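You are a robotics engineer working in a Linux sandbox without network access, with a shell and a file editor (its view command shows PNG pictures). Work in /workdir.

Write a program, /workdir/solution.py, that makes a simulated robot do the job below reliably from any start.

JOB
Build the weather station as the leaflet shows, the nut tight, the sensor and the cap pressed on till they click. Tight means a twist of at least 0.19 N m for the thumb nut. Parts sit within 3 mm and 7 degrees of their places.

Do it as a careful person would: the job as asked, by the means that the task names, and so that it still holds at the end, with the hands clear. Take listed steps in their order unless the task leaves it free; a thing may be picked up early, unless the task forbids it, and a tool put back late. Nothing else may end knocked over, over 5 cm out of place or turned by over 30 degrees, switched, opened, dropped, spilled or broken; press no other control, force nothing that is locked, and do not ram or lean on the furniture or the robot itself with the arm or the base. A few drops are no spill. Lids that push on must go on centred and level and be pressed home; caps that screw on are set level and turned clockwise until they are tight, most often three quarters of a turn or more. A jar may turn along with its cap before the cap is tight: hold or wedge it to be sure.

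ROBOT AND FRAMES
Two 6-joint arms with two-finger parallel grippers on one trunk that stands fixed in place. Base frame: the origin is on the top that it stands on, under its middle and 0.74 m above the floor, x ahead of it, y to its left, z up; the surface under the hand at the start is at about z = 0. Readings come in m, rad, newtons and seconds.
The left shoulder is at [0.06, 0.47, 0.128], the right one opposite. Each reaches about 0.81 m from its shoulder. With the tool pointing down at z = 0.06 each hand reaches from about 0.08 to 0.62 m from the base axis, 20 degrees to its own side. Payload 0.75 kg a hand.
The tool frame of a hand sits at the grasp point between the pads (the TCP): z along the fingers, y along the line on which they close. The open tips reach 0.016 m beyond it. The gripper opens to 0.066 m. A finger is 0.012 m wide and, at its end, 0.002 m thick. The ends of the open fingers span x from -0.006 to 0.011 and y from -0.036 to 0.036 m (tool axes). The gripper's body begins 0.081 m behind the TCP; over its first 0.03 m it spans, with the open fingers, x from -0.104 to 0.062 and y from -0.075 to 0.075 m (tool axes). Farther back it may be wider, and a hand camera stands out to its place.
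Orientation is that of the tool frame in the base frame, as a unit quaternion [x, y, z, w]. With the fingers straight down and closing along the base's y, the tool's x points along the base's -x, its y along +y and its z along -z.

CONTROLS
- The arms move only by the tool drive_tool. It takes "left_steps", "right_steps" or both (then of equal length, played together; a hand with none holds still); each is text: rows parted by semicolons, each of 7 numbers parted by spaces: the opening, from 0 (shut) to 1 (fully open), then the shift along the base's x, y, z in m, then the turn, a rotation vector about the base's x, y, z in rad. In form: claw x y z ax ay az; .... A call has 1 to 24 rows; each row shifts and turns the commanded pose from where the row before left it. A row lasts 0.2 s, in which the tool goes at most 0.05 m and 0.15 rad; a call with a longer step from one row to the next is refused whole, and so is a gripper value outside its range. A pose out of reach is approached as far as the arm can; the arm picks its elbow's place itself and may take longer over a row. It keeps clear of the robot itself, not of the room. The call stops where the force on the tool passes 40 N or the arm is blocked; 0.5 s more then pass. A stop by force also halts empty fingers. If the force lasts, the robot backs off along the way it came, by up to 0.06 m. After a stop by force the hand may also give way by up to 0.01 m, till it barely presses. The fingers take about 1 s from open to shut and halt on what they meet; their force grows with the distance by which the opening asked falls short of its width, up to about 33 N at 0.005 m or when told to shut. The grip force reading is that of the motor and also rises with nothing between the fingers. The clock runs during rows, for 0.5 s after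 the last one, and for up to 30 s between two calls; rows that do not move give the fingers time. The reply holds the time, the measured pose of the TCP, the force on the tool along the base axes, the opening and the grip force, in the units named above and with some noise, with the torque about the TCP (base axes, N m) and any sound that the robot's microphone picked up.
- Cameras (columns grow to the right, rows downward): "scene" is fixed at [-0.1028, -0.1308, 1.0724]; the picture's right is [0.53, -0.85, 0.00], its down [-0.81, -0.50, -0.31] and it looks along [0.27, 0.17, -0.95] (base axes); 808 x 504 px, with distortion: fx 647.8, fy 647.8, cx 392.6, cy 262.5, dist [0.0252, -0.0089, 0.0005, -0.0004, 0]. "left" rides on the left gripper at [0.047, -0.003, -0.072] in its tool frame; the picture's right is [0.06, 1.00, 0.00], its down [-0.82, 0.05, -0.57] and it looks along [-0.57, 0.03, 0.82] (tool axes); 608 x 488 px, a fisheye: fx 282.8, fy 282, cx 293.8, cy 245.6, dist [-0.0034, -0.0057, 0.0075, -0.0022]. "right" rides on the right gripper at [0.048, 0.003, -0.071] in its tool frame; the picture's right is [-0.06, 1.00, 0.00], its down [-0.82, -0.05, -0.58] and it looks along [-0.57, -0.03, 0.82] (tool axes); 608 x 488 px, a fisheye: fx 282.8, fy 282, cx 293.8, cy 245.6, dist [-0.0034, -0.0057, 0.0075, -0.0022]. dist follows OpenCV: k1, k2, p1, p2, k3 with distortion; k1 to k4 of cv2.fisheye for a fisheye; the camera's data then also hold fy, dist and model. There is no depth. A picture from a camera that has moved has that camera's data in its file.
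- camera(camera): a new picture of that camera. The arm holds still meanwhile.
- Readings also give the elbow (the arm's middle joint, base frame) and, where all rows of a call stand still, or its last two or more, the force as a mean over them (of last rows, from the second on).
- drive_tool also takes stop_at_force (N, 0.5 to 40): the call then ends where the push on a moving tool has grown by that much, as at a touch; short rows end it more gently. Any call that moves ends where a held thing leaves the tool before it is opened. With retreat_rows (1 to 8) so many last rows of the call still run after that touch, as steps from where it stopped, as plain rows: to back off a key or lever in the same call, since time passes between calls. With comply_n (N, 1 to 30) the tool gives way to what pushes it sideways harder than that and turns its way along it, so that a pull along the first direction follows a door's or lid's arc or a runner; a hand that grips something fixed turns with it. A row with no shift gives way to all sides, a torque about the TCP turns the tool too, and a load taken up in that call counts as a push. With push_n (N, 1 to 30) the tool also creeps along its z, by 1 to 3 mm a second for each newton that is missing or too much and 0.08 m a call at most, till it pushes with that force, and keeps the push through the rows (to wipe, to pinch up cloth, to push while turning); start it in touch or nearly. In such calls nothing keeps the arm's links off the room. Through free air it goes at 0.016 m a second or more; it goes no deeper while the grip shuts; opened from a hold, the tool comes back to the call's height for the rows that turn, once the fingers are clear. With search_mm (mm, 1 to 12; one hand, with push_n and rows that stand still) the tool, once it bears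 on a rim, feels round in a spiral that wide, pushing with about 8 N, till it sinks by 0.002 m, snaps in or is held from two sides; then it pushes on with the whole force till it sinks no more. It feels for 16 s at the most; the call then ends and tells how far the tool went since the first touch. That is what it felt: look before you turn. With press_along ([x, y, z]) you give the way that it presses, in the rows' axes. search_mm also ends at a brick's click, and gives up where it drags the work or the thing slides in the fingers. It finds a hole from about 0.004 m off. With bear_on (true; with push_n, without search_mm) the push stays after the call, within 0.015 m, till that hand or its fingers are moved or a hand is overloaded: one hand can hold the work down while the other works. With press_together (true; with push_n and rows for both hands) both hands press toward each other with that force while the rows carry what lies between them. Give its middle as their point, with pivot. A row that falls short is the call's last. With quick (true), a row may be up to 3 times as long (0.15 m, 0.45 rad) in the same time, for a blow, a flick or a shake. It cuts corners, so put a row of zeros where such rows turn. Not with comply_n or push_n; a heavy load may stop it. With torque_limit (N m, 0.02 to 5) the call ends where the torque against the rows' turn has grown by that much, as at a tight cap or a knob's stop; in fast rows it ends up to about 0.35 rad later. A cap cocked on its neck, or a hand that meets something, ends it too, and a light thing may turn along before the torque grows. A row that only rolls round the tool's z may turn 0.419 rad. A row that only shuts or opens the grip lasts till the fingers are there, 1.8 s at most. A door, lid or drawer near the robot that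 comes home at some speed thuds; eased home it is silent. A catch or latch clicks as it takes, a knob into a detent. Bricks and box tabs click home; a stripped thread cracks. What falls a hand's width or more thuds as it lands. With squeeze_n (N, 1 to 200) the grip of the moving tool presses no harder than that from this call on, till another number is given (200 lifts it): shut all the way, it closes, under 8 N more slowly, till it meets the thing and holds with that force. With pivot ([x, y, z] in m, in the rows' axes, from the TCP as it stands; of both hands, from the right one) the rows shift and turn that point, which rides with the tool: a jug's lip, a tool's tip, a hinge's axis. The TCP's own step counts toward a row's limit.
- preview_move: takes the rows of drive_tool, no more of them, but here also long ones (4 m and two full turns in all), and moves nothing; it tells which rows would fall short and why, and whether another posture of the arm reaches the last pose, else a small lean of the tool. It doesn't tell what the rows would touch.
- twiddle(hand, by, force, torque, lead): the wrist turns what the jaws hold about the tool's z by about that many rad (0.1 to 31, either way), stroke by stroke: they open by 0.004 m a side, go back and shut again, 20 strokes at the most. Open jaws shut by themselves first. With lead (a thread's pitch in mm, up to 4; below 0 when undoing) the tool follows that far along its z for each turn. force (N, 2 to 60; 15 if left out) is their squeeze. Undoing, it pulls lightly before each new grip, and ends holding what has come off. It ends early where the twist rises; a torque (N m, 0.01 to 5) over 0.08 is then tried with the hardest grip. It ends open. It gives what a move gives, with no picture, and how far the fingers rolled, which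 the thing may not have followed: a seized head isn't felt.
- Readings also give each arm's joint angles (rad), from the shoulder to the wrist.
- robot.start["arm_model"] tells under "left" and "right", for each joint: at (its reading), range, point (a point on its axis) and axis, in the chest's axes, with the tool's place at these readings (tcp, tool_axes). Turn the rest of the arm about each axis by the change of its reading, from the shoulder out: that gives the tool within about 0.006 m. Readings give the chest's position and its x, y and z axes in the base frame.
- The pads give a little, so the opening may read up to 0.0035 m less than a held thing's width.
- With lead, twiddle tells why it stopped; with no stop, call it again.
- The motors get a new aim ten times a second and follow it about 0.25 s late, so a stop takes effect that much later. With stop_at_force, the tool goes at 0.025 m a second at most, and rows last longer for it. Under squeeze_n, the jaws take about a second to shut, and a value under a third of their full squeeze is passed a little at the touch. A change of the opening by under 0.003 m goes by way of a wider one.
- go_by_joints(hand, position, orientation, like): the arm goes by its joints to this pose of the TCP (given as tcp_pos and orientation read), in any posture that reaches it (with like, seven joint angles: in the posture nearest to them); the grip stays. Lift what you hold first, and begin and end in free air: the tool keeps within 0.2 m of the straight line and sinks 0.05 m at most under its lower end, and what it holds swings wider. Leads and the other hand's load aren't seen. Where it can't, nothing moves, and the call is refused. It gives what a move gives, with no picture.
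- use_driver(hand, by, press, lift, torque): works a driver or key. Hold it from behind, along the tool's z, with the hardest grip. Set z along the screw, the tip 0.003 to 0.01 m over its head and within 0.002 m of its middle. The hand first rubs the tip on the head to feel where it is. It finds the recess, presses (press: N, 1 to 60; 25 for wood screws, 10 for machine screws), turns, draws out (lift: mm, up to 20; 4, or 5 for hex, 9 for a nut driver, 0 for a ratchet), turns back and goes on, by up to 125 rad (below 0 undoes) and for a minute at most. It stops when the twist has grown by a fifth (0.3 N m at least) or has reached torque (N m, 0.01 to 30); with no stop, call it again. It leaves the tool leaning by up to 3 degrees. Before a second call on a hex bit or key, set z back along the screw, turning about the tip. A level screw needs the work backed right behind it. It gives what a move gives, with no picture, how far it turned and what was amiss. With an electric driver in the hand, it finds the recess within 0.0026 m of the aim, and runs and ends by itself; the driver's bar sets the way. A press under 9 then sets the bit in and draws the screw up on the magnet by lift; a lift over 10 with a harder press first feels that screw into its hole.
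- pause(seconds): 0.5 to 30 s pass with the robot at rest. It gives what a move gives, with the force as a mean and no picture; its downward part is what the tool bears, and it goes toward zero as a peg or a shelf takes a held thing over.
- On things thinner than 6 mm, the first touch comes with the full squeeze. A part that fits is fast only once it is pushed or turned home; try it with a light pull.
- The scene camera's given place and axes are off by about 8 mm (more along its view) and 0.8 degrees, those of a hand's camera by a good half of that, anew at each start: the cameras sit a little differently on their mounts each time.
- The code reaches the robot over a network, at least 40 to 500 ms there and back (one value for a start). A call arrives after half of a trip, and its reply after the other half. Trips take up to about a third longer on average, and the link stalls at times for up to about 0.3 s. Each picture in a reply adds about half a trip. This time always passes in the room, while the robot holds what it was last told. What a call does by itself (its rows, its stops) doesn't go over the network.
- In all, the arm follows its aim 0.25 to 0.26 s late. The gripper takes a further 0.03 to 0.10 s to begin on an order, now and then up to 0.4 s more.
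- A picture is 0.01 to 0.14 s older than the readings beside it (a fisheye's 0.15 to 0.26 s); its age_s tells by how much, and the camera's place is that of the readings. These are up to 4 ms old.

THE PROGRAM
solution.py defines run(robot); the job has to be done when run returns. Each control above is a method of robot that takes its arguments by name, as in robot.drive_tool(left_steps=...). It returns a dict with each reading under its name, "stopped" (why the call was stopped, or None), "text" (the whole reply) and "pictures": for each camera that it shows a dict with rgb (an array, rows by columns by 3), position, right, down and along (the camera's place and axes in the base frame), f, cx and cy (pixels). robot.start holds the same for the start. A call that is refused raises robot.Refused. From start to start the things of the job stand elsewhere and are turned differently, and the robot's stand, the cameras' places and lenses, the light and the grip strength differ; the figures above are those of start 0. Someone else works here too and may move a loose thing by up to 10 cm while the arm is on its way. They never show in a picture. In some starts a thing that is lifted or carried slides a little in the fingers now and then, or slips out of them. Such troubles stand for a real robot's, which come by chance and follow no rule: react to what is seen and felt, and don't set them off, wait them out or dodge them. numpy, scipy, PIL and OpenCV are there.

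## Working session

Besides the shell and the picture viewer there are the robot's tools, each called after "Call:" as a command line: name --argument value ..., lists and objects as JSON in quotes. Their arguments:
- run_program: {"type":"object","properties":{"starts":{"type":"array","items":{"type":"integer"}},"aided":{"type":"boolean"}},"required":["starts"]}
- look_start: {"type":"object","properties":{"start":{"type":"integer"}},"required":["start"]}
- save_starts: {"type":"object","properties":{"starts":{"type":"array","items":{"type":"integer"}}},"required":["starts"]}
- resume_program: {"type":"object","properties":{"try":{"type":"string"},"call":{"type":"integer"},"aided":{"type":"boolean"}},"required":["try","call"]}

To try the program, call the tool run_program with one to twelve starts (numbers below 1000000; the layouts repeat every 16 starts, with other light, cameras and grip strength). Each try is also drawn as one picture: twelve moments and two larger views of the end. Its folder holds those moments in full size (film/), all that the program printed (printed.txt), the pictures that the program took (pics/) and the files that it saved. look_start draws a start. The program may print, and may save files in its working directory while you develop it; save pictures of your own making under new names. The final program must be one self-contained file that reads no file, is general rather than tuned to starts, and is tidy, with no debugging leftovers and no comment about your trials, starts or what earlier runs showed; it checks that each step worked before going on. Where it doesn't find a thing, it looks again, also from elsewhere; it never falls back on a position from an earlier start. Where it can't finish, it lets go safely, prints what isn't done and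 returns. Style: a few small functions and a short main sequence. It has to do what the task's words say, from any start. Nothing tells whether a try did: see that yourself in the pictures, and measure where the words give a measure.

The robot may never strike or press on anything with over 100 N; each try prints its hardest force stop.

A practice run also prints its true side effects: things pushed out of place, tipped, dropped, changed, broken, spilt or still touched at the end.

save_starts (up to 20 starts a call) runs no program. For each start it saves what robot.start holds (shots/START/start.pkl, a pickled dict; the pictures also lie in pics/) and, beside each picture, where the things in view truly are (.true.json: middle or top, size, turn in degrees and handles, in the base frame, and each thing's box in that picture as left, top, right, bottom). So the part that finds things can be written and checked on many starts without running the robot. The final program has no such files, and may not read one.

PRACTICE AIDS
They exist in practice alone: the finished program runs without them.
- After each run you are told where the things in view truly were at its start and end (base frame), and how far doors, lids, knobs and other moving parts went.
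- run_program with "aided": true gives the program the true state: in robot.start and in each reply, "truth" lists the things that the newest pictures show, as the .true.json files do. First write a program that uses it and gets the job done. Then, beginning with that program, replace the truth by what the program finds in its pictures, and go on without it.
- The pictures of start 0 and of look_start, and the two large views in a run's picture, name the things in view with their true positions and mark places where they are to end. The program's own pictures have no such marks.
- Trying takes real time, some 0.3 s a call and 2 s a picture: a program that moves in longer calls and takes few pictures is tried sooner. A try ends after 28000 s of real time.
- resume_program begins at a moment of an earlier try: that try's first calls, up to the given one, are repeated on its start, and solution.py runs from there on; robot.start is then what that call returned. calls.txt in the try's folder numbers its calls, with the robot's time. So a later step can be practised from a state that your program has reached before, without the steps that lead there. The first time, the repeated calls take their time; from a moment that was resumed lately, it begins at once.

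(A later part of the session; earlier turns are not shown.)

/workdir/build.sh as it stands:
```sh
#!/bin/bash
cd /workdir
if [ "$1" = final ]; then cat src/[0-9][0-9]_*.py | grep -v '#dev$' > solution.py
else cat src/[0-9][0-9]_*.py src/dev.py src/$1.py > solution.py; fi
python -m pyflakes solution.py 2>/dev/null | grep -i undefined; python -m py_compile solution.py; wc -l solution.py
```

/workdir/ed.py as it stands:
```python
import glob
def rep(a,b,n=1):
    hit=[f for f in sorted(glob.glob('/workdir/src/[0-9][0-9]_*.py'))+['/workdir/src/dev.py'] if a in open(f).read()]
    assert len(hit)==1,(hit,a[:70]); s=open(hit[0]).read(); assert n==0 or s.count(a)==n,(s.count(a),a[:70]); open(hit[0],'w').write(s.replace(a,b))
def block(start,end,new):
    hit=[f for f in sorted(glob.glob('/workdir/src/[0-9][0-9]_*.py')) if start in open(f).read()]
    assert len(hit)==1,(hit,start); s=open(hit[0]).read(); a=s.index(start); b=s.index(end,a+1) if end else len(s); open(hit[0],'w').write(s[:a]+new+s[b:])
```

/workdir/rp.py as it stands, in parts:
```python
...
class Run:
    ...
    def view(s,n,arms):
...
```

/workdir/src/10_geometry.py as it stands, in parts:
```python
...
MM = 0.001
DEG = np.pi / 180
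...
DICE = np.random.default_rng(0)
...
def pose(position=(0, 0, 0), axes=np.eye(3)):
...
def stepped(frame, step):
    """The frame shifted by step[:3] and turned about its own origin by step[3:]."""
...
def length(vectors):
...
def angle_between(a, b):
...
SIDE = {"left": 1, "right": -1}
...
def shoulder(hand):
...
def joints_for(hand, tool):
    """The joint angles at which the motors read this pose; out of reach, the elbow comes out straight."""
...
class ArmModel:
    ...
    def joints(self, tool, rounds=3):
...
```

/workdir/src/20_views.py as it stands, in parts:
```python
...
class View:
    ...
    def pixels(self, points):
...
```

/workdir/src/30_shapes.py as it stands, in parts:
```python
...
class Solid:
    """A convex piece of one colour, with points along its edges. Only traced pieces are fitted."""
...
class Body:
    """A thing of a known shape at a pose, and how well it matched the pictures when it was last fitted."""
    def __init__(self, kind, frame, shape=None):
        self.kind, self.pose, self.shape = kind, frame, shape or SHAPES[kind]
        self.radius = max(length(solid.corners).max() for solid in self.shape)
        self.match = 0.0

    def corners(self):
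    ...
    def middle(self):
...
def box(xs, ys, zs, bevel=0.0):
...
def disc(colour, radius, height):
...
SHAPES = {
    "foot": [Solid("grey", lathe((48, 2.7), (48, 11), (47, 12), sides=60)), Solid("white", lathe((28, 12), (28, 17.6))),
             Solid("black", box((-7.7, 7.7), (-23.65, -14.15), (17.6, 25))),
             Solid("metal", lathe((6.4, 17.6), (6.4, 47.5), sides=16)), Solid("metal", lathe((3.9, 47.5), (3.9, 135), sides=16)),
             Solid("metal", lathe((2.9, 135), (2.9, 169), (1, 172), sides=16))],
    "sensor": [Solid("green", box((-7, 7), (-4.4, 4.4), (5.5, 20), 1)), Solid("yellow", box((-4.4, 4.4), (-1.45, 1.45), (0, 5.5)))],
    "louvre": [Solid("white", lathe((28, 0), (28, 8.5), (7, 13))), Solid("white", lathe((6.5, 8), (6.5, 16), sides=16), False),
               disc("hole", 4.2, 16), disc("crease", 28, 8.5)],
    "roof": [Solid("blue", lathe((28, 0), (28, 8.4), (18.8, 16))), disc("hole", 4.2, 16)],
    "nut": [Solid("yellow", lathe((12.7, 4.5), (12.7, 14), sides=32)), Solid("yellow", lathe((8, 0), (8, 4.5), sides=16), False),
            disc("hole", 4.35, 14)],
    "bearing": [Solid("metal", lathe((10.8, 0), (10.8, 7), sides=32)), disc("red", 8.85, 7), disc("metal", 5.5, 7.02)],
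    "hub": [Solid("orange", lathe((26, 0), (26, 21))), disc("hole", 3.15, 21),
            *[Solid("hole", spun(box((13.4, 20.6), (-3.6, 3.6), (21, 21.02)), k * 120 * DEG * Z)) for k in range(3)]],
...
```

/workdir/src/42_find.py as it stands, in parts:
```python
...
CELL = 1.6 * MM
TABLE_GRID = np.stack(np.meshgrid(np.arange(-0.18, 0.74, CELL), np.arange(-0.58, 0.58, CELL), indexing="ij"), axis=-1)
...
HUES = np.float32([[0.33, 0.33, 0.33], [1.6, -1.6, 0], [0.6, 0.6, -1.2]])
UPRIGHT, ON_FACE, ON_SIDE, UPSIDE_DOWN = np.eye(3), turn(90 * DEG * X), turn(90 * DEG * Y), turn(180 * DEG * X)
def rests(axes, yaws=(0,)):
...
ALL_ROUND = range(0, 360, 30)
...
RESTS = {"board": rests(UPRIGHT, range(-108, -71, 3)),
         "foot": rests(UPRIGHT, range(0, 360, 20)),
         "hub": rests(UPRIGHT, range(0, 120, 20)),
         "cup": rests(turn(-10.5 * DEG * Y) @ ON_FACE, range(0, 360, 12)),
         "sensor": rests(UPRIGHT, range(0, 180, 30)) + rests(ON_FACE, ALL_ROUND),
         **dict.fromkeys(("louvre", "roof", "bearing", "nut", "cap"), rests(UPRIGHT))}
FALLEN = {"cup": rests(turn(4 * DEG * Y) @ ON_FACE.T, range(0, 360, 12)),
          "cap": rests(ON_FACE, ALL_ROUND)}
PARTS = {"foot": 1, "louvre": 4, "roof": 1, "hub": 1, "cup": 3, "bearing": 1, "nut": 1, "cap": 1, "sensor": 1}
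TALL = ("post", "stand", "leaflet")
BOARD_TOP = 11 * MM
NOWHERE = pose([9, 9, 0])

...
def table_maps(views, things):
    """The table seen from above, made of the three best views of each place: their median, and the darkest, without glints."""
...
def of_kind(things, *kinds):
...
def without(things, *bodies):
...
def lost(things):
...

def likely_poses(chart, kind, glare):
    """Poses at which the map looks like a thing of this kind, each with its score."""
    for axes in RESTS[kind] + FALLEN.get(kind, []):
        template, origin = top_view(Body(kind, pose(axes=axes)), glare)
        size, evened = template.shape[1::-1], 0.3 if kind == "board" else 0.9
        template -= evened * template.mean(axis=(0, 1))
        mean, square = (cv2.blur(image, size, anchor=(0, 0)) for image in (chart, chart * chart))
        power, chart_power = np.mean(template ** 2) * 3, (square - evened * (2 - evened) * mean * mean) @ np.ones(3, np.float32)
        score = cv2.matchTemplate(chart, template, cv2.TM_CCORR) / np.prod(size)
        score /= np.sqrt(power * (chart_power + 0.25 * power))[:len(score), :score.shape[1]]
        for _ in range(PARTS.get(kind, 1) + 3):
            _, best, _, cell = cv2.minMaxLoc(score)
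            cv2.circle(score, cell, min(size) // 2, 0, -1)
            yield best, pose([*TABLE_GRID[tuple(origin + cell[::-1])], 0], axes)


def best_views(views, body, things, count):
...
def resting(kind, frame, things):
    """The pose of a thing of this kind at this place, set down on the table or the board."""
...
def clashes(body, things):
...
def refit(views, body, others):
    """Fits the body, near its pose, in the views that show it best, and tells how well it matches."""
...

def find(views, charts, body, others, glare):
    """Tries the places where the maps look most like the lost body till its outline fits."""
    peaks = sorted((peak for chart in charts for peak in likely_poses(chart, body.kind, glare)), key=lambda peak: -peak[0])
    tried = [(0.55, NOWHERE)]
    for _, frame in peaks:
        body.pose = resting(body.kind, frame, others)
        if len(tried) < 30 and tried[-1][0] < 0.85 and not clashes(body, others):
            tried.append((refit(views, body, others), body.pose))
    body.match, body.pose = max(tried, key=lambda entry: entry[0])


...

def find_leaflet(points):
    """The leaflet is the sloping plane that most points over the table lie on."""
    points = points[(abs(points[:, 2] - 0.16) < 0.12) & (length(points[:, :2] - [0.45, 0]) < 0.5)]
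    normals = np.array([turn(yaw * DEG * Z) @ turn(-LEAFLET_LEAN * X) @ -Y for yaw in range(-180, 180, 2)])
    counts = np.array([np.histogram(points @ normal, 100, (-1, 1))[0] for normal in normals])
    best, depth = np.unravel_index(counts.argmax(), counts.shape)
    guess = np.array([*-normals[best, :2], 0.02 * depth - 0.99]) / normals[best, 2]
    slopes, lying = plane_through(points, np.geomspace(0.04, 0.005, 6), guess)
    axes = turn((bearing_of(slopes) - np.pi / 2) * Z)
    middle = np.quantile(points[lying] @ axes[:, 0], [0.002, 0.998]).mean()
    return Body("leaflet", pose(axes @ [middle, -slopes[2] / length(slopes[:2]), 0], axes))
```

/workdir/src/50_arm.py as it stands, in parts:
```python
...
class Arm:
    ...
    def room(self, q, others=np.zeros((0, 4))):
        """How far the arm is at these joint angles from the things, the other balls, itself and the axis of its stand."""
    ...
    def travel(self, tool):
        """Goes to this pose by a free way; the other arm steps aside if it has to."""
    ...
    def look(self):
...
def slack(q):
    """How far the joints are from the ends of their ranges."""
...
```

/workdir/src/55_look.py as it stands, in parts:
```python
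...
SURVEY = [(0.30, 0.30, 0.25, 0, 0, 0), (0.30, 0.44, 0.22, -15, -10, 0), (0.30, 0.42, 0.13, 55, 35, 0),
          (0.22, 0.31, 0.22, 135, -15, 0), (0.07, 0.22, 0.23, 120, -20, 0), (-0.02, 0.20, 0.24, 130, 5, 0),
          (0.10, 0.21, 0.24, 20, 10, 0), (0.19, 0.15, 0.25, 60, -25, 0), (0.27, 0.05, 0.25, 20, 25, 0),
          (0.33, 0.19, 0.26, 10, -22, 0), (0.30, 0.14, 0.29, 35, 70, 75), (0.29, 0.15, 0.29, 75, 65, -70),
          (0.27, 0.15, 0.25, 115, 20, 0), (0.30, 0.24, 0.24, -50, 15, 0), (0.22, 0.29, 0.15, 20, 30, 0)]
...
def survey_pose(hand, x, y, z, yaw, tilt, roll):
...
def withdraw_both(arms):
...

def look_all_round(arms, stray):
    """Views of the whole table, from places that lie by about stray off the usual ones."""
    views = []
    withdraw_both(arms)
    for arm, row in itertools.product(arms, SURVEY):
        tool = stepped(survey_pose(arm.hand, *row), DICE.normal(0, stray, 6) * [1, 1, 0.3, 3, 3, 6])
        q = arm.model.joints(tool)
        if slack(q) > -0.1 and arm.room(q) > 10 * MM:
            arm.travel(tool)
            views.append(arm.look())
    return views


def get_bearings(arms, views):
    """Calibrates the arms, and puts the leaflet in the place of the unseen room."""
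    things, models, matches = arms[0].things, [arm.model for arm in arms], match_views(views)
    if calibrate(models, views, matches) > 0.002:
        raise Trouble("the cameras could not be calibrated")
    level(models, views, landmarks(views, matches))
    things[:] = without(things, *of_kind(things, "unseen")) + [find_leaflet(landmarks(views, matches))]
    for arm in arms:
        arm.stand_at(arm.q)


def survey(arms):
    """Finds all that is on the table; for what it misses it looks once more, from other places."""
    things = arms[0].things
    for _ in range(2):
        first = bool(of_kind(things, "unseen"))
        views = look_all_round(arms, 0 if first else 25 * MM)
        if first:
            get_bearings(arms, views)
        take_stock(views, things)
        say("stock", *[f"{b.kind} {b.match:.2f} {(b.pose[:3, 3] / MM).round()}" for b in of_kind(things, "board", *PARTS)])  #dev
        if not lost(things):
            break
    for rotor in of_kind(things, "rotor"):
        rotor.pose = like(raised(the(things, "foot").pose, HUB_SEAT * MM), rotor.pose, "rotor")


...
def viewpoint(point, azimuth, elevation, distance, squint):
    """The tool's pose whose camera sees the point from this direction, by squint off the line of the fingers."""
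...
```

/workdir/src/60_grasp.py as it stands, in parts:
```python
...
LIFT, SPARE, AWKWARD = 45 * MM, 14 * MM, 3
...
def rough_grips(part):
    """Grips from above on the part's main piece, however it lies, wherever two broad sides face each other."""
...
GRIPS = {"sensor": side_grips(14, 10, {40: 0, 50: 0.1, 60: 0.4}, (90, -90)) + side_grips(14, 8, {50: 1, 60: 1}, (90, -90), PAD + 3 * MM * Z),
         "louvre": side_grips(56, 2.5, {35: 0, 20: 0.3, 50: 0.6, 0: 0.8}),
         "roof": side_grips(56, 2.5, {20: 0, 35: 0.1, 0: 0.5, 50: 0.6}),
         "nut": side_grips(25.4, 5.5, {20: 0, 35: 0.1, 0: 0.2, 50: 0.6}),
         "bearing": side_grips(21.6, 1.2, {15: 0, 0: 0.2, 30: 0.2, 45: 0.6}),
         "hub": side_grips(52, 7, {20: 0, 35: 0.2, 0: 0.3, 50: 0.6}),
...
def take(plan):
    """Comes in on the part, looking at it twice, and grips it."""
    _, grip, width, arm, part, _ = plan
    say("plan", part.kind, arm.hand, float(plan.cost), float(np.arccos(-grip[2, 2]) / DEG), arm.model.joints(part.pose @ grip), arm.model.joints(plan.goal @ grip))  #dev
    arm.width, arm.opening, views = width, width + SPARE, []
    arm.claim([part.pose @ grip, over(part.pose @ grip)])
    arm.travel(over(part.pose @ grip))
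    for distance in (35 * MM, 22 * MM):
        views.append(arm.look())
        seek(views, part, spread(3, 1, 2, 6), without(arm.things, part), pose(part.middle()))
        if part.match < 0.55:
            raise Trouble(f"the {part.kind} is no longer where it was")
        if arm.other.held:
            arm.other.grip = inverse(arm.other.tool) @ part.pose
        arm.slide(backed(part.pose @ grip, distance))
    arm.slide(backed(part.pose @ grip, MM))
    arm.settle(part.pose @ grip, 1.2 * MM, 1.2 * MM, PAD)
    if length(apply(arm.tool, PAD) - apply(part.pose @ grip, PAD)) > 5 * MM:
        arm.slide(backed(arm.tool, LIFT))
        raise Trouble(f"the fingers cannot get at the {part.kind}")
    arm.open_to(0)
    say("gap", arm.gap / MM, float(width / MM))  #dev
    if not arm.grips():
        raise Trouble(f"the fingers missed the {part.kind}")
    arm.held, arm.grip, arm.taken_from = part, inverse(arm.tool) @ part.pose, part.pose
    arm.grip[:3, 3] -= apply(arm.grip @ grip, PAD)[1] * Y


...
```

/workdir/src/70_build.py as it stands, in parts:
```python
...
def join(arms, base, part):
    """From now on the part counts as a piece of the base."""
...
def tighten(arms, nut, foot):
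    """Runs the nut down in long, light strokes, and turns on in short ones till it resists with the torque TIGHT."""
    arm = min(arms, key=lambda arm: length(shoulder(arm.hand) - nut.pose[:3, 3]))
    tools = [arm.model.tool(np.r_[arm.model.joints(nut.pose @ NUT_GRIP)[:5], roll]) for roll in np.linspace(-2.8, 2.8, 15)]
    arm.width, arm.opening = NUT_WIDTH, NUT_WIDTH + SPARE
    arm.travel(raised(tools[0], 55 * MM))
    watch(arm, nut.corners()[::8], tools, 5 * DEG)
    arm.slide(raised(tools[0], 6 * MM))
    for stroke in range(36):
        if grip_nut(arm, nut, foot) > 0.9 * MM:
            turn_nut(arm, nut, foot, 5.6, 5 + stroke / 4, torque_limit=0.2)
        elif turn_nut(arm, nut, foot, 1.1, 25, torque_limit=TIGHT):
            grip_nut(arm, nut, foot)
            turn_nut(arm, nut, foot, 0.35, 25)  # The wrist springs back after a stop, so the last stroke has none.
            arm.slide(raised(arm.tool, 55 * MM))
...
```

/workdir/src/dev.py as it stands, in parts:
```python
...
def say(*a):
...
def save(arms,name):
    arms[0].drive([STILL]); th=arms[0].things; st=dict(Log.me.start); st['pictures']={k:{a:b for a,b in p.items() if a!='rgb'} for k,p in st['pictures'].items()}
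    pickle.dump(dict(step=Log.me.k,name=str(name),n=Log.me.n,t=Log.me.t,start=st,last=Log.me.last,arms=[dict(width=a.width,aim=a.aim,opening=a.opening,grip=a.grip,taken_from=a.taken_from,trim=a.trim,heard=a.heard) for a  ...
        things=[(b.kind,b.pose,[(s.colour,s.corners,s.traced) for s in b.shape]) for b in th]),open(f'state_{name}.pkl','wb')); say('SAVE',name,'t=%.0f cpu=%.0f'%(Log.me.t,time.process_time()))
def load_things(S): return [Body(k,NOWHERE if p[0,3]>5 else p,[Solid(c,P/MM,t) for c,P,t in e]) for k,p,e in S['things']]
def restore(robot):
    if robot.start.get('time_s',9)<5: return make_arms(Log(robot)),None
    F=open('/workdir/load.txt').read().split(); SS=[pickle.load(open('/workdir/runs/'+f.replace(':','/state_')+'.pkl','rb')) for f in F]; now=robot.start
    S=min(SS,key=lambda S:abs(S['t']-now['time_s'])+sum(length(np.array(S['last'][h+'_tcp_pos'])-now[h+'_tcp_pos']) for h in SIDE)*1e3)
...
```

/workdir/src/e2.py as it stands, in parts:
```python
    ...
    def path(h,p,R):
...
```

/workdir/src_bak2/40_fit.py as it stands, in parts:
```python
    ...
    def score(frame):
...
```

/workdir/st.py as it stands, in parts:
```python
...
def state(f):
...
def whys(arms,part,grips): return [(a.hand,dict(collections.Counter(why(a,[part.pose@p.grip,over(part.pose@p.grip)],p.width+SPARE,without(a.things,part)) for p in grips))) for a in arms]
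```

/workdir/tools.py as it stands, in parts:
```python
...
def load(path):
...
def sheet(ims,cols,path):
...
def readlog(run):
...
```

```bash
cd /workdir; export OMP_NUM_THREADS=1; grep -h "TROUBLE\|NO PLAN\|Error" runs/035*/dev.txt | cut -c1-160; cat t46.py; python - <<'E'
from st import *
for d in sorted(glob.glob('runs/035*')):
    n0=pickle.load(open(d+'/state_messed.pkl','rb'))['n']; T={}
    for l in readlog(d):
        if l[0]>n0:
            for t in l[3].get('truth') or []: T[(t['name'].split()[-1] if 'dish' not in t['name'] else t['name'].split()[0],*np.round(np.array(t['centre'])*100).astype(int)[:2].tolist())]=t
    print(d,' '.join(f"{k[0]}{(np.array(t['centre'])/MM).round().astype(int).tolist()}t{t.get('tilt',0)}" for k,t in T.items() if k[0] not in('leaflet','board','foot')))
print(t)
E
```

```text
165 TROUBLE cup the cup is no longer where it was ['run', 'drop', 'take']
from rp import *
import st
def stock(name,state_,a,b,drop=()):
    R=Run(name); arms=state(f'{R.d}/state_{state_}.pkl'); th=arms[0].things; V=[R.view(n,arms) for n in R.shots if a<n<=b]
    for t in of_kind(th,*drop): t.pose=NOWHERE
    L=[]; rf=st.refit
    def refit(v,b,o): m=rf(v,b,o); L.append('%s%.2f%s'%(b.kind[:2],m,'^' if b.kind=='cup' and b.pose[2,1]<0 else '')); return m
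    st.refit=refit; t0=time.time(); take_stock(V,th); st.refit=rf; print(name,state_,len(V),'%.0fs'%(time.time()-t0),*L,'\n  ',*[f"{b.kind} {b.match:.2f} {(b.pose[:3,3]/MM).round()} {b.pose[2,:3]}" for b in of_kind(th,*drop,'cup')])
if __name__=='__main__':
    stock('031_start45','0',0,64,['nut']); stock('031_start47','t722',722,790); stock('031_start47','t722',722,790,['cup']); stock('031_start47','t1054',1054,1120,['cup']); stock('031_start47','t1054',1054,1120)
runs/035_start49 louvre[70, 132, 8]t0 louvre[407, 356, 8]t0 louvre[321, 256, 8]t0 louvre[183, 271, 8]t0 roof[283, 381, 8]t0 bearing[367, -510, 4]t180 hub[266, -389, 26]t90 cup[481, -195, 8]t90 cup[192, 63, 8]t90 cup[110, -116, 8]t90 sensor[393, -322, 5]t90 nut[182, -391, 7]t180 cap[158, 91, 7]t90
runs/035_start53 louvre[313, 461, 9]t175 louvre[406, 34, 8]t0 louvre[363, 476, 8]t0 louvre[475, 397, 8]t0 roof[345, 232, 8]t0 bearing[-62, -165, 4]t0 hub[-1534, -1524, -714]t90 cup[410, -198, 8]t90 cup[53, 116, 8]t90 cup[411, -390, 8]t90 sensor[135, -35, 10]t0 nut[433, -368, 13]t90 cap[173, -165, 7]t90
runs/035_start54 louvre[159, 322, 8]t180 louvre[281, 195, 8]t0 louvre[318, 408, 8]t0 louvre[427, 290, 8]t0 roof[23, 216, 8]t180 bearing[63, -53, 4]t180 hub[197, -365, 11]t0 cup[416, -59, 8]t90 cup[241, -358, 8]t90 cup[394, -255, 8]t90 sensor[119, 61, 7]t90 nut[116, -140, 13]t90 cap[390, 84, 7]t90
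runs/035_start60 louvre[391, 63, 8]t0 louvre[331, 265, 8]t0 louvre[132, 157, 8]t0 louvre[311, 421, 8]t0 roof[225, 300, 8]t0 bearing[83, -87, 4]t180 hub[317, -375, 26]t90 cup[401, -55, 9]t90 cup[180, -299, 8]t90 cup[533, -76, 8]t90 sensor[503, -222, 5]t90 nut[347, -285, 7]t180 cap[41, -255, 7]t90
{'name': 'leaflet', 'centre': [0.55, 0.19, 0.133], 'size': [0.42, 0.193, 0.265], 'yaw': -92.0, 'tilt': 0, 'foot_top_z': [0.0, 0.265]}
```

```bash
cd /workdir && export OMP_NUM_THREADS=1 && python - <<'E'
from ed import *
rep('''               disc("hole", 4.2, 16), disc("crease", 28, 8.5)],''','''               disc("hole", 4.2, 16), disc("hole", 4.2, -0.04), disc("crease", 28, 8.5)],''')
rep('''(18.8, 16))), disc("hole", 4.2, 16)],''','''(18.8, 16))), disc("hole", 4.2, 16), disc("hole", 4.2, -0.04)],''')
rep('''            disc("hole", 4.35, 14)],''','''            disc("hole", 4.35, 14), disc("hole", 4.35, -0.04)],''')
rep('''disc("hole", 3.15, 21),''','''disc("hole", 3.15, 21), disc("hole", 11.3, -0.04),''')
rep('''          "cap": rests(ON_FACE, ALL_ROUND)}
''','''          "sensor": rests(UPSIDE_DOWN, range(0, 180, 30)) + rests(ON_SIDE, ALL_ROUND),
          **dict.fromkeys(("louvre", "roof"), rests(UPSIDE_DOWN)),
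          **dict.fromkeys(("bearing", "cap"), rests(ON_FACE, ALL_ROUND)),
          **dict.fromkeys(("hub", "nut"), rests(UPSIDE_DOWN) + rests(ON_FACE, ALL_ROUND))}
''')
E
./build.sh f; cat > t52.py <<'E'
from rp import *
import st
def truth(d,n0):
    T={}
    for l in readlog(d):
        if l[0]>n0:
            for t in l[3].get('truth') or []: T[(t['name'].split()[-1] if 'dish' not in t['name'] else t['name'].split()[0],*np.round(np.array(t['centre'])*100).astype(int)[:2].tolist())]=t
    return [(k[0],np.array(t['centre']),t.get('tilt',0)) for k,t in T.items() if k[0] not in('leaflet','board','foot')]
def case(name):
    R=Run(name); f=R.d+'/state_messed.pkl'; n0=pickle.load(open(f,'rb'))['n']; arms=state(f); th=arms[0].things
    for b in th: b.shape=SHAPES[b.kind]
    V=[R.view(n,arms) for n in R.shots if n>n0]
    T=truth(R.d,n0) or [(b.kind,(b.corners().max(0)+b.corners().min(0))/2,round(angle_between(b.pose[:3,2],Z)/DEG)) for b in of_kind(th,*FALLEN)]
    return R,arms,th,V,T
if __name__=='__main__':
  for name in sys.argv[1:]:
    R,arms,th,V,T=case(name); base=without(th,*of_kind(th,*FALLEN)); charts=table_maps(V,base); print(name)
    for kind in FALLEN:
        peaks=sorted((p for c in charts for p in likely_poses(c,kind,0)),key=lambda p:-p[0])
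        for k,c,tilt in T:
            if k!=kind: continue
            res={}; cnt=collections.Counter()
            for rank,(s,fr) in enumerate(peaks):
                b=Body(kind,resting(kind,fr,base)); up=round(angle_between(fr[:3,2],Z)/DEG/90)*90; up=str(up)+('^' if kind=='cup' and fr[2,1]<0 else 's' if abs(fr[2,0])>.9 else '')
                if length((b.middle()-c)[:2])<.025 and cnt[up]<4:
                    cnt[up]+=1; m=refit(V,b,base); res[up]=max(res.get(up,(0,)),(m,rank,(b.pose[2,3]-resting(kind,b.pose,base)[2,3])/MM,angle_between(b.pose[2,:3],fr[2,:3])/DEG))
            print(' ',k,tilt,'|',' | '.join(f'{u}: {v[0]:.2f} #{v[1]} h{v[2]:.0f} l{v[3]:.0f}' for u,v in sorted(res.items(),key=lambda x:-x[1][0]) if len(v)>1))
E
(python t52.py 034_start48 035_start49 035_start53 > o1.txt & python t52.py 034_start51 035_start54 035_start60 > o2.txt; wait); cat o1.txt o2.txt
```

```text
1871 solution.py
034_start48
  cup 89 | 90: 0.90 #4 h1 l13 | 90^: 0.59 #5 h-1 l20
  cup 96 | 90: 0.89 #9 h-1 l3 | 90^: 0.66 #8 h1 l10
  cup 90 | 90: 0.85 #19 h-0 l1 | 90^: 0.64 #21 h-0 l10
  sensor 3 | 0: 0.88 #1 h-0 l1 | 90s: 0.75 #4 h5 l4 | 180: 0.68 #11 h3 l9 | 90: 0.34 #12 h2 l7
  louvre 180 | 180: 0.97 #14 h3 l8 | 0: 0.88 #15 h4 l5
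  louvre 1 | 180: 0.93 #9 h-6 l9 | 0: 0.91 #8 h-1 l2
  louvre 0 | 0: 0.93 #7 h-2 l1 | 180: 0.92 #6 h-7 l9
  louvre 1 | 180: 0.95 #11 h-5 l9 | 0: 0.92 #10 h-1 l2
  roof 180 | 180: 0.98 #2 h-1 l1 | 0: 0.89 #3 h6 l1
  bearing 180 | 0: 0.96 #36 h-1 l3 | 90: 0.54 #90 h-5 l2
  cap 2 | 0: 1.00 #5 h-1 l2 | 90: 0.36 #4 h-1 l1
  hub 180 | 180: 0.97 #13 h-1 l2 | 0: 0.70 #3 h-0 l1 | 90: 0.26 #16 h-6 l6
  nut 180 | 180: 1.00 #3 h-0 l1 | 0: 0.91 #2 h-4 l4 | 90: 0.54 #23 h-7 l1
035_start49
  cup 90 | 90: 0.95 #17 h1 l1 | 90^: 0.67 #18 h1 l12
  cup 90 | 90: 0.95 #48 h-1 l2 | 90^: 0.70 #30 h-1 l14
  cup 90 | 90: 0.95 #0 h-1 l1 | 90^: 0.78 #5 h-1 l13
  sensor 90 | 90: 0.46 #39 h1 l4 | 90s: 0.42 #7 h-2 l6 | 180: 0.27 #28 h-2 l6 | 0: 0.25 #6 h-2 l3
  louvre 0 | 180: 0.95 #9 h-5 l11 | 0: 0.92 #8 h-1 l1
  louvre 0 | 0: 0.88 #12 h-1 l1 | 180: 0.84 #6 h-2 l7
  louvre 0 | 0: 0.96 #10 h-1 l1 | 180: 0.94 #1 h-5 l9
  louvre 0 | 0: 0.94 #14 h-1 l0 | 180: 0.93 #15 h-5 l10
  roof 0 | 0: 1.00 #1 h-1 l1 | 180: 0.84 #2 h-9 l8
  bearing 180 | 0: 0.95 #35 h1 l4 | 90: 0.71 #41 h-5 l1
  cap 90 | 90: 0.98 #1 h1 l6 | 0: 0.69 #16 h1 l10
  hub 90 | 90: 0.85 #1 h1 l1 | 0: 0.21 #6 h1 l9 | 180: 0.12 #41 h-3 l8
  nut 180 | 180: 0.98 #3 h-1 l2 | 0: 0.95 #2 h-5 l7 | 90: 0.58 #7 h-5 l12
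035_start53
  cup 90 | 90: 0.81 #14 h-0 l3 | 90^: 0.72 #21 h-4 l20
  cup 90 | 90: 0.97 #1 h-1 l1 | 90^: 0.77 #7 h-2 l16
  cup 90 | 90: 0.88 #223 h-0 l1 | 90^: 0.48 #127 h-4 l18
  sensor 0 | 0: 0.84 #0 h-1 l3 | 90s: 0.71 #6 h4 l0 | 180: 0.70 #14 h4 l5 | 90: 0.44 #15 h4 l8
  louvre 175 | 180: 0.86 #19 h2 l9 | 0: 0.75 #18 h-2 l6
  louvre 0 | 180: 0.94 #8 h-4 l10 | 0: 0.87 #9 h-1 l1
  louvre 0 | 0: 0.78 #6 h-1 l1 | 180: 0.76 #7 h-3 l13
  louvre 0 | 180: 0.88 #4 h-4 l9 | 0: 0.84 #5 h-1 l1
  roof 0 | 0: 1.00 #3 h-1 l2 | 180: 0.94 #2 h-8 l2
  bearing 0 | 0: 0.97 #42 h0 l3
  cap 90 | 90: 1.00 #2 h1 l3 | 0: 0.57 #14 h-1 l13
  hub 90 | 
  nut 90 | 90: 0.75 #4 h-0 l3 | 0: 0.73 #22 h1 l18 | 180: 0.52 #23 h1 l9
034_start51
  cup 90 | 90: 0.91 #0 h1 l0 | 90^: 0.51 #10 h-1 l8
  cup 88 | 90: 0.96 #6 h1 l0 | 90^: 0.64 #14 h1 l11
  cup 90 | 90: 0.87 #27 h-0 l1 | 90^: 0.72 #37 h-1 l13
  sensor 0 | 0: 0.86 #2 h0 l3 | 180: 0.76 #21 h5 l2 | 90s: 0.68 #7 h6 l2 | 90: 0.46 #34 h6 l6
  louvre 180 | 180: 0.96 #16 h2 l1 | 0: 0.84 #17 h-1 l4
  louvre 1 | 180: 0.94 #11 h-4 l10 | 0: 0.94 #10 h-1 l1
  louvre 0 | 180: 0.92 #9 h-4 l10 | 0: 0.90 #8 h1 l0
  louvre 1 | 180: 0.97 #7 h-4 l9 | 0: 0.94 #4 h-0 l2
  roof 180 | 180: 0.99 #2 h1 l0 | 0: 0.81 #3 h6 l3
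  bearing 180 | 0: 0.96 #51 h1 l2
  cap 1 | 0: 1.00 #9 h1 l1 | 90: 0.43 #3 h-4 l20
  hub 180 | 180: 0.96 #13 h-0 l4 | 0: 0.69 #1 h0 l2 | 90: 0.24 #15 h-3 l4
  nut 180 | 180: 0.98 #3 h2 l1 | 0: 0.90 #2 h-3 l11 | 90: 0.60 #7 h-5 l9
035_start54
  cup 90 | 90: 0.70 #9 h-3 l3 | 90^: 0.45 #13 h-2 l13
  cup 90 | 90^: 0.55 #36 h-2 l17 | 90: 0.45 #81 h2 l4
  cup 90 | 90: 0.64 #3 h-4 l6 | 90^: 0.47 #8 h-1 l13
  sensor 90 | 90s: 0.94 #2 h-1 l7 | 0: 0.87 #0 h-6 l5 | 180: 0.72 #55 h-1 l6 | 90: 0.61 #21 h1 l6
  louvre 180 | 180: 0.90 #16 h1 l3 | 0: 0.83 #17 h3 l5
  louvre 0 | 0: 0.97 #10 h0 l1 | 180: 0.97 #11 h-6 l3
  louvre 0 | 0: 0.95 #2 h-1 l0 | 180: 0.83 #3 h-5 l10
  louvre 0 | 0: 0.91 #4 h-1 l0 | 180: 0.88 #5 h-5 l10
  roof 180 | 180: 1.00 #2 h1 l1 | 0: 0.96 #3 h8 l1
  bearing 180 | 0: 0.93 #32 h-2 l6
  cap 90 | 90: 1.00 #2 h-1 l2 | 0: 0.64 #17 h-6 l20
  hub 0 | 0: 0.93 #2 h-1 l2 | 180: 0.66 #13 h-1 l5 | 90: 0.26 #15 h-7 l5
  nut 90 | 90: 0.83 #6 h0 l3 | 0: 0.46 #14 h0 l10 | 180: 0.44 #15 h1 l10
035_start60
  cup 90 | 90^: 0.94 #1 h-1 l4 | 90: 0.73 #8 h-11 l11
  cup 90 | 90: 0.93 #0 h-0 l1 | 90^: 0.54 #10 h-3 l16
  cup 90 | 90: 0.73 #26 h-1 l4 | 90^: 0.60 #37 h0 l11
  sensor 90 | 0: 0.67 #0 h-5 l1 | 180: 0.57 #17 h-6 l8 | 90: 0.54 #21 h0 l1 | 90s: 0.34 #2 h-7 l5
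  louvre 0 | 180: 0.95 #12 h-4 l10 | 0: 0.92 #9 h0 l0
  louvre 0 | 0: 0.94 #2 h-1 l0 | 180: 0.90 #11 h-5 l9
  louvre 0 | 180: 0.97 #1 h-5 l10 | 0: 0.94 #0 h-0 l1
  louvre 0 | 0: 0.98 #14 h-0 l0 | 180: 0.86 #5 h-5 l10
  roof 0 | 0: 0.96 #3 h-0 l0 | 180: 0.90 #0 h-8 l1
  bearing 180 | 0: 0.92 #33 h-1 l5
  cap 90 | 90: 0.88 #0 h-0 l2 | 0: 0.55 #21 h-3 l21
  hub 90 | 90: 0.84 #0 h-0 l4 | 0: 0.18 #9 h-1 l7 | 180: 0.14 #22 h4 l3
  nut 180 | 
```

```bash
cd /workdir && export OMP_NUM_THREADS=1 && python - <<'E'
from t52 import *
ims=[]
for name,kinds in (('035_start60',('nut','sensor')),('035_start49',('sensor',)),('035_start54',('cup',))):
    R,arms,th,V,T=case(name); base=without(th,*of_kind(th,*FALLEN)); charts=table_maps(V,base)
    for k,c,t in T:
        if k in kinds:
            i,j=np.round((c[:2]-TABLE_GRID[0,0])/CELL).astype(int)
            for ch in charts:
                im=np.clip(ch@np.linalg.inv(HUES.T)+170,0,255).astype(np.uint8); ims.append(cv2.resize(im[i-45:i+45,j-45:j+45][::-1,::-1],(200,200)))
            for v in best_views(V,Body(k,pose(c-SHAPES[k][0].middle)),[],4):
                u,w=v.pixels(c).astype(int); ims.append(cv2.resize(cv2.getRectSubPix(v.rgb,(90,90),(float(u),float(w))),(200,200),interpolation=cv2.INTER_CUBIC))
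sheet(ims,6,'v/a.png')
E
```

```text
(no output)
```

View /workdir/v/a.png

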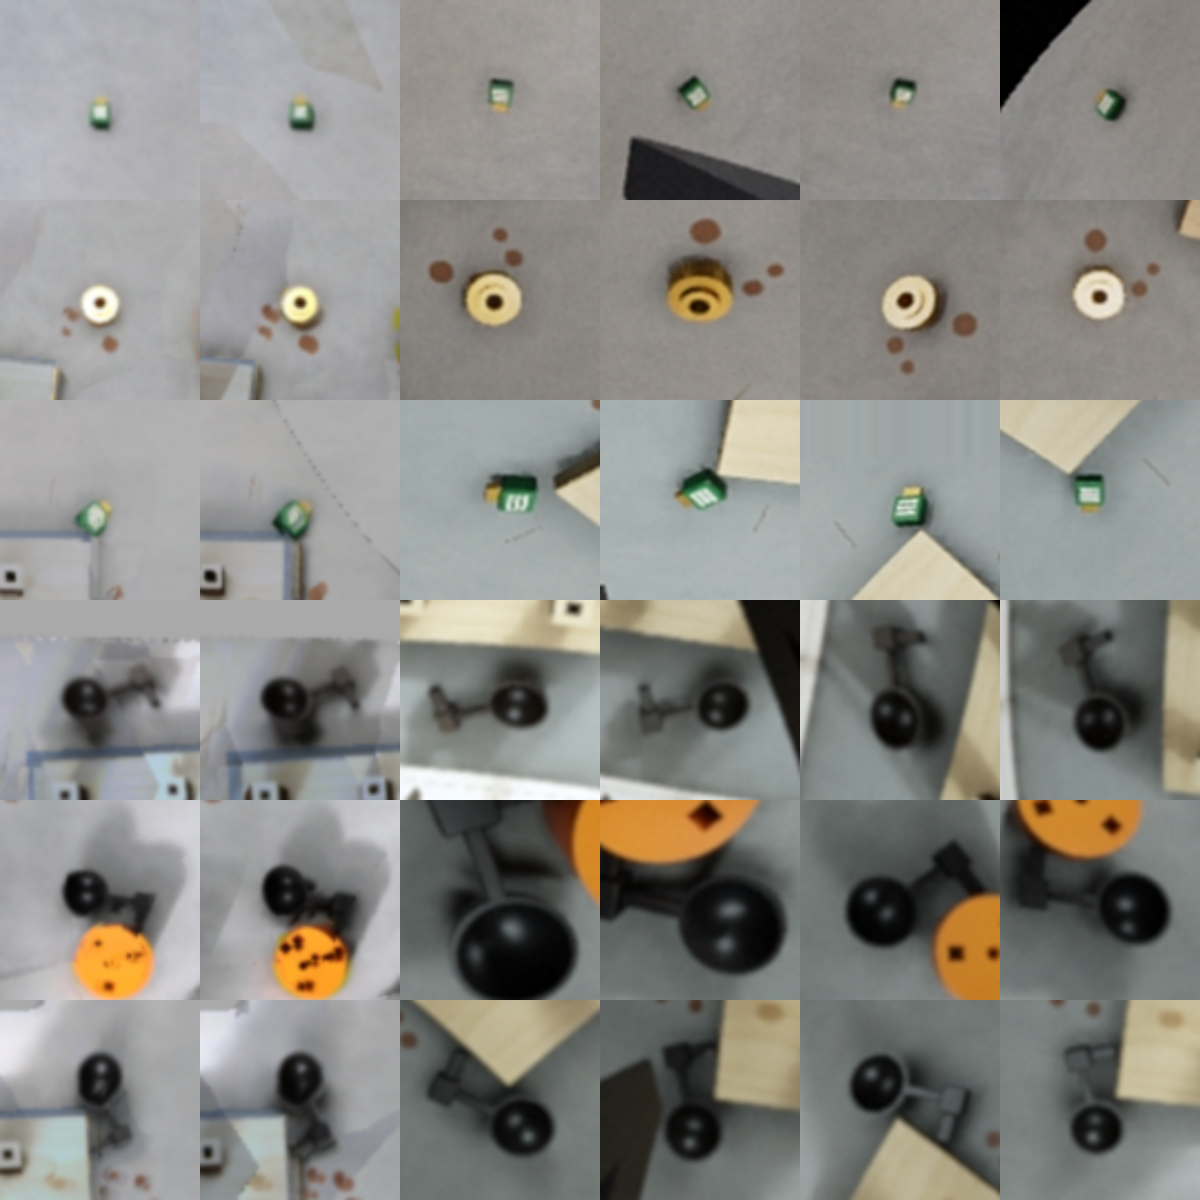

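```bash
cd /workdir && export OMP_NUM_THREADS=1 && python - <<'E'
from ed import *
rep('''Solid("yellow", box((-4.4, 4.4), (-1.45, 1.45), (0, 5.5)))],''','''Solid("yellow", box((-4.4, 4.4), (-1.45, 1.45), (0, 5.5))),
               *[Solid("white", box((-4, 4), (y, 1.005 * y), (9, 16.5)), False) for y in (-4.4, 4.4)]],''')
rep('''        self.match = 0.0
''','''        self.match, self.handled = 0.0, False
''')
rep('''          **dict.fromkeys(("bearing", "cap"), rests(ON_FACE, ALL_ROUND)),
''','''          **dict.fromkeys(("bearing", "cap"), rests(ON_FACE, ALL_ROUND)),
''')
rep('''def likely_poses(chart, kind, glare):
    """Poses at which the map looks like a thing of this kind, each with its score."""
    for axes in RESTS[kind] + FALLEN.get(kind, []):
''','''def likely_poses(chart, kind, ways, glare):
    """Poses at which the map looks like a thing of this kind that lies in one of these ways, each with its score."""
    for axes in ways.get(kind, []):
''')
block('def find(views, charts','def find_leaflet','''def find(views, charts, body, others, ways, glare):
    """Tries the places where the maps look most like the body till its outline fits."""
    peaks = sorted((peak for chart in charts for peak in likely_poses(chart, body.kind, ways, glare)), key=lambda peak: -peak[0])
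    tried = [(0.4 if body.pose is NOWHERE else body.match, body.pose)]
    for _, frame in peaks:
        body.pose = resting(body.kind, frame, others)
        if len(tried) < 30 and tried[-1][0] < 0.85 and not clashes(body, others):
            tried.append((refit(views, body, others), body.pose))
    body.match, body.pose = max(tried, key=lambda entry: entry[0])


def take_stock(views, things):
    """Keeps the parts that are still where they were, and looks for the others."""
    for part in without(of_kind(things, *PARTS), *lost(things)):
        if refit(views, part, without(things, part)) < 0.55:
            part.pose = NOWHERE
    for kinds in (["board"], PARTS):
        if sought := lost(of_kind(things, *kinds)):
            charts = table_maps(views, things)
            for ways, glare, body in itertools.product((RESTS, FALLEN), (0, 0.75), sought):
                if body.pose is NOWHERE or body.match < SURE:
                    find(views, charts, body, without(things, body), ways, glare)


def find_rest(views, part, others):
    """Tries all the ways in which the part may lie at its place. Fits in which it leans or floats count for less."""
    ways, middle, tried = RESTS[part.kind] + FALLEN[part.kind], part.middle(), []
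    for part.pose in [part.pose] + [resting(part.kind, pose(middle - axes @ part.shape[0].middle, axes), others) for axes in ways]:
        refit(views, part, others)
        lean = min(angle_between(part.pose[2, :3], axes[2]) for axes in ways)
        height = abs(part.pose[2, 3] - resting(part.kind, part.pose, others)[2, 3])
        tried.append((part.match - min(0.3 * lean + 20 * height, 0.15), part.pose if part.match > 0.55 else NOWHERE))
    say("rest", part.kind, [view.n for view in views[-3:]], *[f"{s:.2f} {p[2, :3].round(1)}" for s, p in sorted(tried, key=lambda e: -e[0])[:4]])  #dev
    part.match, part.pose = max(tried, key=lambda entry: entry[0])


''')
rep('''BOARD_TOP = 11 * MM
''','''BOARD_TOP, SURE = 11 * MM, 0.7
''')
block('def look_all_round','def get_bearings','''def look_from(arm, tools):
    """The view from the first of these poses that the arm has room for, if any."""
    for tool in tools:
        q = arm.model.joints(tool)
        if slack(q) > -0.1 and arm.room(q) > 10 * MM:
            arm.travel(tool)
            return [arm.look()]
    return []


def look_all_round(arms, stray):
    """Views of the whole table, from places that lie by about stray off the usual ones."""
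    withdraw_both(arms)
    return [view for arm, row in itertools.product(arms, SURVEY)
            for view in look_from(arm, [stepped(survey_pose(arm.hand, *row), DICE.normal(0, stray, 6) * [1, 1, 0.3, 3, 3, 6])])]


def look_closely(arms, part):
    """Views of the part from three sides."""
    arm, views = nearest(arms, part), []
    for side in (60, 180, 300):
        tools = [viewpoint(part.middle(), (side + aside) * DEG, elevation * DEG, distance, squint * DEG)
                 for distance, elevation, aside, squint in itertools.product((0.15, 0.21), (35, 50, 65), (0, 35, -35), (30, 50))]
        views += look_from(arm, [tool for tool in tools if slack(joints_for(arm.hand, tool)) > 0.1])
    return views


def nearest(arms, part):
    return min(arms, key=lambda arm: length(shoulder(arm.hand) - part.pose[:3, 3]))


''')
rep('''    arm = min(arms, key=lambda arm: length(shoulder(arm.hand) - nut.pose[:3, 3]))
''','''    arm = nearest(arms, nut)
''')
rep('''        if not lost(things):
''','''        for part in without(of_kind(things, *FALLEN), *lost(things)):
            if part.handled or part.match < SURE:
                find_rest(views + look_closely(arms, part), part, without(things, part))
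        if not lost(things):
''')
rep('''    arm.width, arm.opening, views = width, width + SPARE, []
''','''    arm.width, arm.opening, part.handled, views = width, width + SPARE, True, []
''')
rep('''            for arm in arms:
                arm.whim''','''            for arm in sorted(arms, key=lambda arm: bool(arm.held)):
                arm.whim''')
rep('''def load_things(S): return [Body(k,NOWHERE if p[0,3]>5 else p,[Solid(c,P/MM,t) for c,P,t in e]) for k,p,e in S['things']]''',
'''def load_things(S):
    B=[Body(k,NOWHERE if p[0,3]>5 else p,[Solid(c,P/MM,t) for c,P,t in e] if k in('foot','rotor') else None) for k,p,e in S['things']]
    for b,h in zip(B,S.get('handled') or [b.kind in os.environ.get('HANDLED',open('/workdir/handled.txt').read()) for b in B]): b.handled=h
    return B''')
rep('''errors=[a.model.errors for a in arms],''','''handled=[b.handled for b in th],errors=[a.model.errors for a in arms],''')
E
echo "louvre roof hub cup nut cap sensor bearing" > handled.txt; ./build.sh f; python - <<'E'
from st import *
for h in SIDE: print([round(float(slack(joints_for(h,survey_pose(h,*r)))),2) for r in SURVEY])
E
cat mall.sh; sed -i 's/STOP=99/STOP=99/' src/f.py; time ./mall.sh 2>&1 | cut -c1-260 | tail -20
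```

```text
1908 solution.py
[0.5, 0.44, 0.49, 0.53, 0.29, 0.6, 0.59, 0.03, 0.76, 0.04, 0.35, 0.44, 0.65, 0.49, 0.52]
[0.5, 0.44, 0.49, 0.53, 0.29, 0.6, 0.59, 0.03, 0.76, 0.04, 0.35, 0.44, 0.65, 0.49, 0.52]
#!/bin/bash
export OMP_NUM_THREADS=1; cd /workdir; (python mock.py 16 17 18 19 20 21 22 23 > /tmp/m1.txt 2>&1 & python mock.py 24 25 26 27 28 29 30 31 > /tmp/m2.txt 2>&1; wait); cat /tmp/m1.txt /tmp/m2.txt | grep -v ^calls | uniq | sed 's/ t=0//' | cut -c1-300
-- 18 foo l 2.2, sen r 1.0, lou l 0.3, lou r 0.0, lou l 0.0, lou l 0.8, roo r 0.6, nut r 0.0, bea r 0.2, hub r 0.0, cap r 0.3, cup r 2.3, rot l 2.2, cup r 1.9, cup r 2.5, rot l 1.6, cup r 1.2, left 0 cpu=123
-- 19 foo r 4.7, sen l 0.2, lou l 0.3, lou l 0.0, lou l 0.6, lou l 0.6, roo l 0.0, nut r 0.0, bea r 0.0, hub r 0.0, cap r 0.0, cup r 1.3, rot r 1.8, cup r 1.5, rot r 3.5, cup r 3.0, left 0 cpu=152
-- 20 Trouble: no hand can get at the sensor
Trouble: no hand can get at the sensor
left 13 cpu=157
-- 21 foo l 2.1, sen l 3.8, sen l 0.6, lou l 0.3, lou l 0.1, lou l 0.4, lou r 1.0, roo l 1.4, nut l 0.1, bea l 0.0, hub r 0.1, cap r 0.3, rot l 1.5, cup r 1.4, rot l 4.0, cup r 3.6, cup l 2.6, rot l 1.3, cup l 1.2, left 0 cpu=195
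-- 22 foo l 2.4, sen r 0.6, lou l 0.3, lou l 0.0, lou l 0.0, lou l 0.1, roo l 0.3, nut r 0.0, bea l 0.0, hub r 0.0, cap l 0.0, cup r 1.6, rot l 1.4, cup r 1.2, rot l 1.6, cup r 1.2, left 0 cpu=227
-- 23 foo r 2.9, sen r 1.0, lou l 0.3, lou l 0.0, lou l 0.0, lou l 0.0, roo l 0.0, nut r 0.0, bea r 0.0, hub r 0.8, cap r 0.0, cup r 1.8, cup l 2.2, rot l 3.1, cup r 2.7, left 0 cpu=259
-- 24 sen r 3.8, foo r 3.4, sen r 0.6, lou l 0.3, lou l 0.0, lou l 0.0, lou l 0.0, roo l 0.2, nut r 0.0, bea r 0.0, hub r 0.0, Trouble: no hand can get at the cap
Trouble: no hand can get at the cap
left 4 cpu=39
-- 25 sen r 6.4, foo r 3.8, sen r 1.7, lou r 0.3, lou l 0.0, lou l 0.2, lou l 4.1, lou l 0.0, roo l 0.2, nut r 0.0, bea r 0.0, hub r 0.0, cap r 0.0, cup r 1.9, rot l 1.6, cup l 2.4, cup r 4.2, left 0 cpu=81
-- 26 sen r 0.6, lou l 0.3, lou l 0.0, lou l 0.1, lou l 0.1, roo l 0.0, nut r 0.0, bea r 0.0, hub r 0.0, cap r 0.0, rot l 3.7, cup r 3.6, rot l 3.8, cup r 3.7, cup r 2.7, rot l 1.6, cup r 1.2, left 0 cpu=115
-- 27 foo l 3.9, sen l 0.5, lou l 0.3, lou l 0.0, lou l 0.0, lou l 2.9, lou l 0.0, roo l 2.2, nut r 0.0, bea r 0.0, hub r 0.0, cap r 0.0, cup r 1.2, cup l 1.2, rot l 1.6, cup r 1.2, left 0 cpu=145
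-- 28 foo l 3.2, sen r 0.9, lou l 0.3, lou l 0.0, lou r 0.0, lou l 0.0, roo l 0.0, nut r 0.1, bea l 0.0, hub r 0.2, cap l 0.0, cup r 1.2, cup r 2.6, rot l 1.6, cup r 1.3, cup r 2.8, rot l 1.7, cup r 1.3, left 0 cpu=188
-- 29 sen l 0.6, lou l 0.3, lou r 0.2, lou l 0.4, lou l 0.8, roo l 0.3, nut r 0.2, bea l 0.0, hub r 0.2, cap l 0.0, cup r 1.5, rot l 2.2, cup l 2.1, rot l 3.8, cup r 3.6, left 0 cpu=217
-- 30 foo l 4.6, sen r 0.1, lou l 0.3, lou l 0.0, lou l 0.0, lou l 0.2, roo l 1.8, nut r 0.1, bea l 0.0, hub l 0.0, cap l 0.0, rot l 1.5, cup r 1.5, cup l 4.7, rot l 3.4, cup r 3.2, left 0 cpu=247
-- 31 Trouble: no hand can get at the sensor
Trouble: no hand can get at the sensor
left 13 cpu=251
real	4m25.235s
user	8m29.192s
sys	0m0.781s
```

```bash
cd /workdir && export OMP_NUM_THREADS=1 && head -3 /tmp/m1.txt | cut -c1-250; python - <<'E'
from st import *
for s,k in ((20,'sensor'),(24,'cap'),(31,'sensor')):
    f=sorted(glob.glob(f'/tmp/sm/{s}/state_t[0-9]*.pkl'),key=os.path.getmtime)[-6]; arms=state(f); p=of_kind(arms[0].things,k)[0]; G=list(rough_grips(p))
    print(f,(p.pose[:3,3]/MM).round(),p.pose[2,:3],len(G),whys(arms,p,G+GRIPS[k]))
E
grep TROUBLE /tmp/sm/20/dev.txt | cut -c1-150 | head -3
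```

```text
-- 16 foo r 2.9, sen r 0.6, lou l 0.3, lou l 0.0, lou l 0.1, lou l 2.8, roo l 0.3, nut r 0.0, bea r 0.0, hub r 0.0, cap l 0.0, cup r 2.8, cup r 3.5, rot r 3.9, cup r 3.3, left 0 t=0 cpu=41
calls 507 rows 2929 cpu 41
-- 17 foo l 6.5, sen r 0.6, lou l 0.3, lou l 0.0, lou l 0.0, lou l 0.0, roo l 0.2, nut r 0.0, bea r 0.0, hub r 0.0, cap l 0.0, cup r 1.2, cup r 2.6, rot l 1.3, cup r 1.2, cup l 2.8, cup l 1.2, left 0 t=0 cpu=89
/tmp/sm/20/state_t3.pkl [ 233. -213.   10.] [ 0.06 -0.03  1.  ] 0 [('left', {'range': 10}), ('right', {'slack5': 5, 'jump': 3, 'range': 2})]
/tmp/sm/24/state_t380.pkl [ 178. -422.   -0.] [-0.02 -0.03  1.  ] 60 [('left', {'range': 180}), ('right', {'barred': 25, 'self': 82, 'slack2': 16, 'slack5': 39, 'range': 16, 'jump': 2})]
/tmp/sm/31/state_t3.pkl [ 294. -152.   10.] [0.04 0.08 1.  ] 0 [('left', {'range': 5, 'board:finger': 4, 'board:palm': 1}), ('right', {'board:finger': 9, 'board:palm': 1})]
3 TROUBLE no hand can get at the sensor ['succeeds', 'mount_sensor', 'put_on', 'bring', 'choose', 'lay_out']
68 TROUBLE no hand can get at the sensor ['succeeds', 'mount_sensor', 'put_on', 'bring', 'choose', 'lay_out']
132 TROUBLE no hand can get at the sensor ['succeeds', 'mount_sensor', 'put_on', 'bring', 'choose', 'lay_out']
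```

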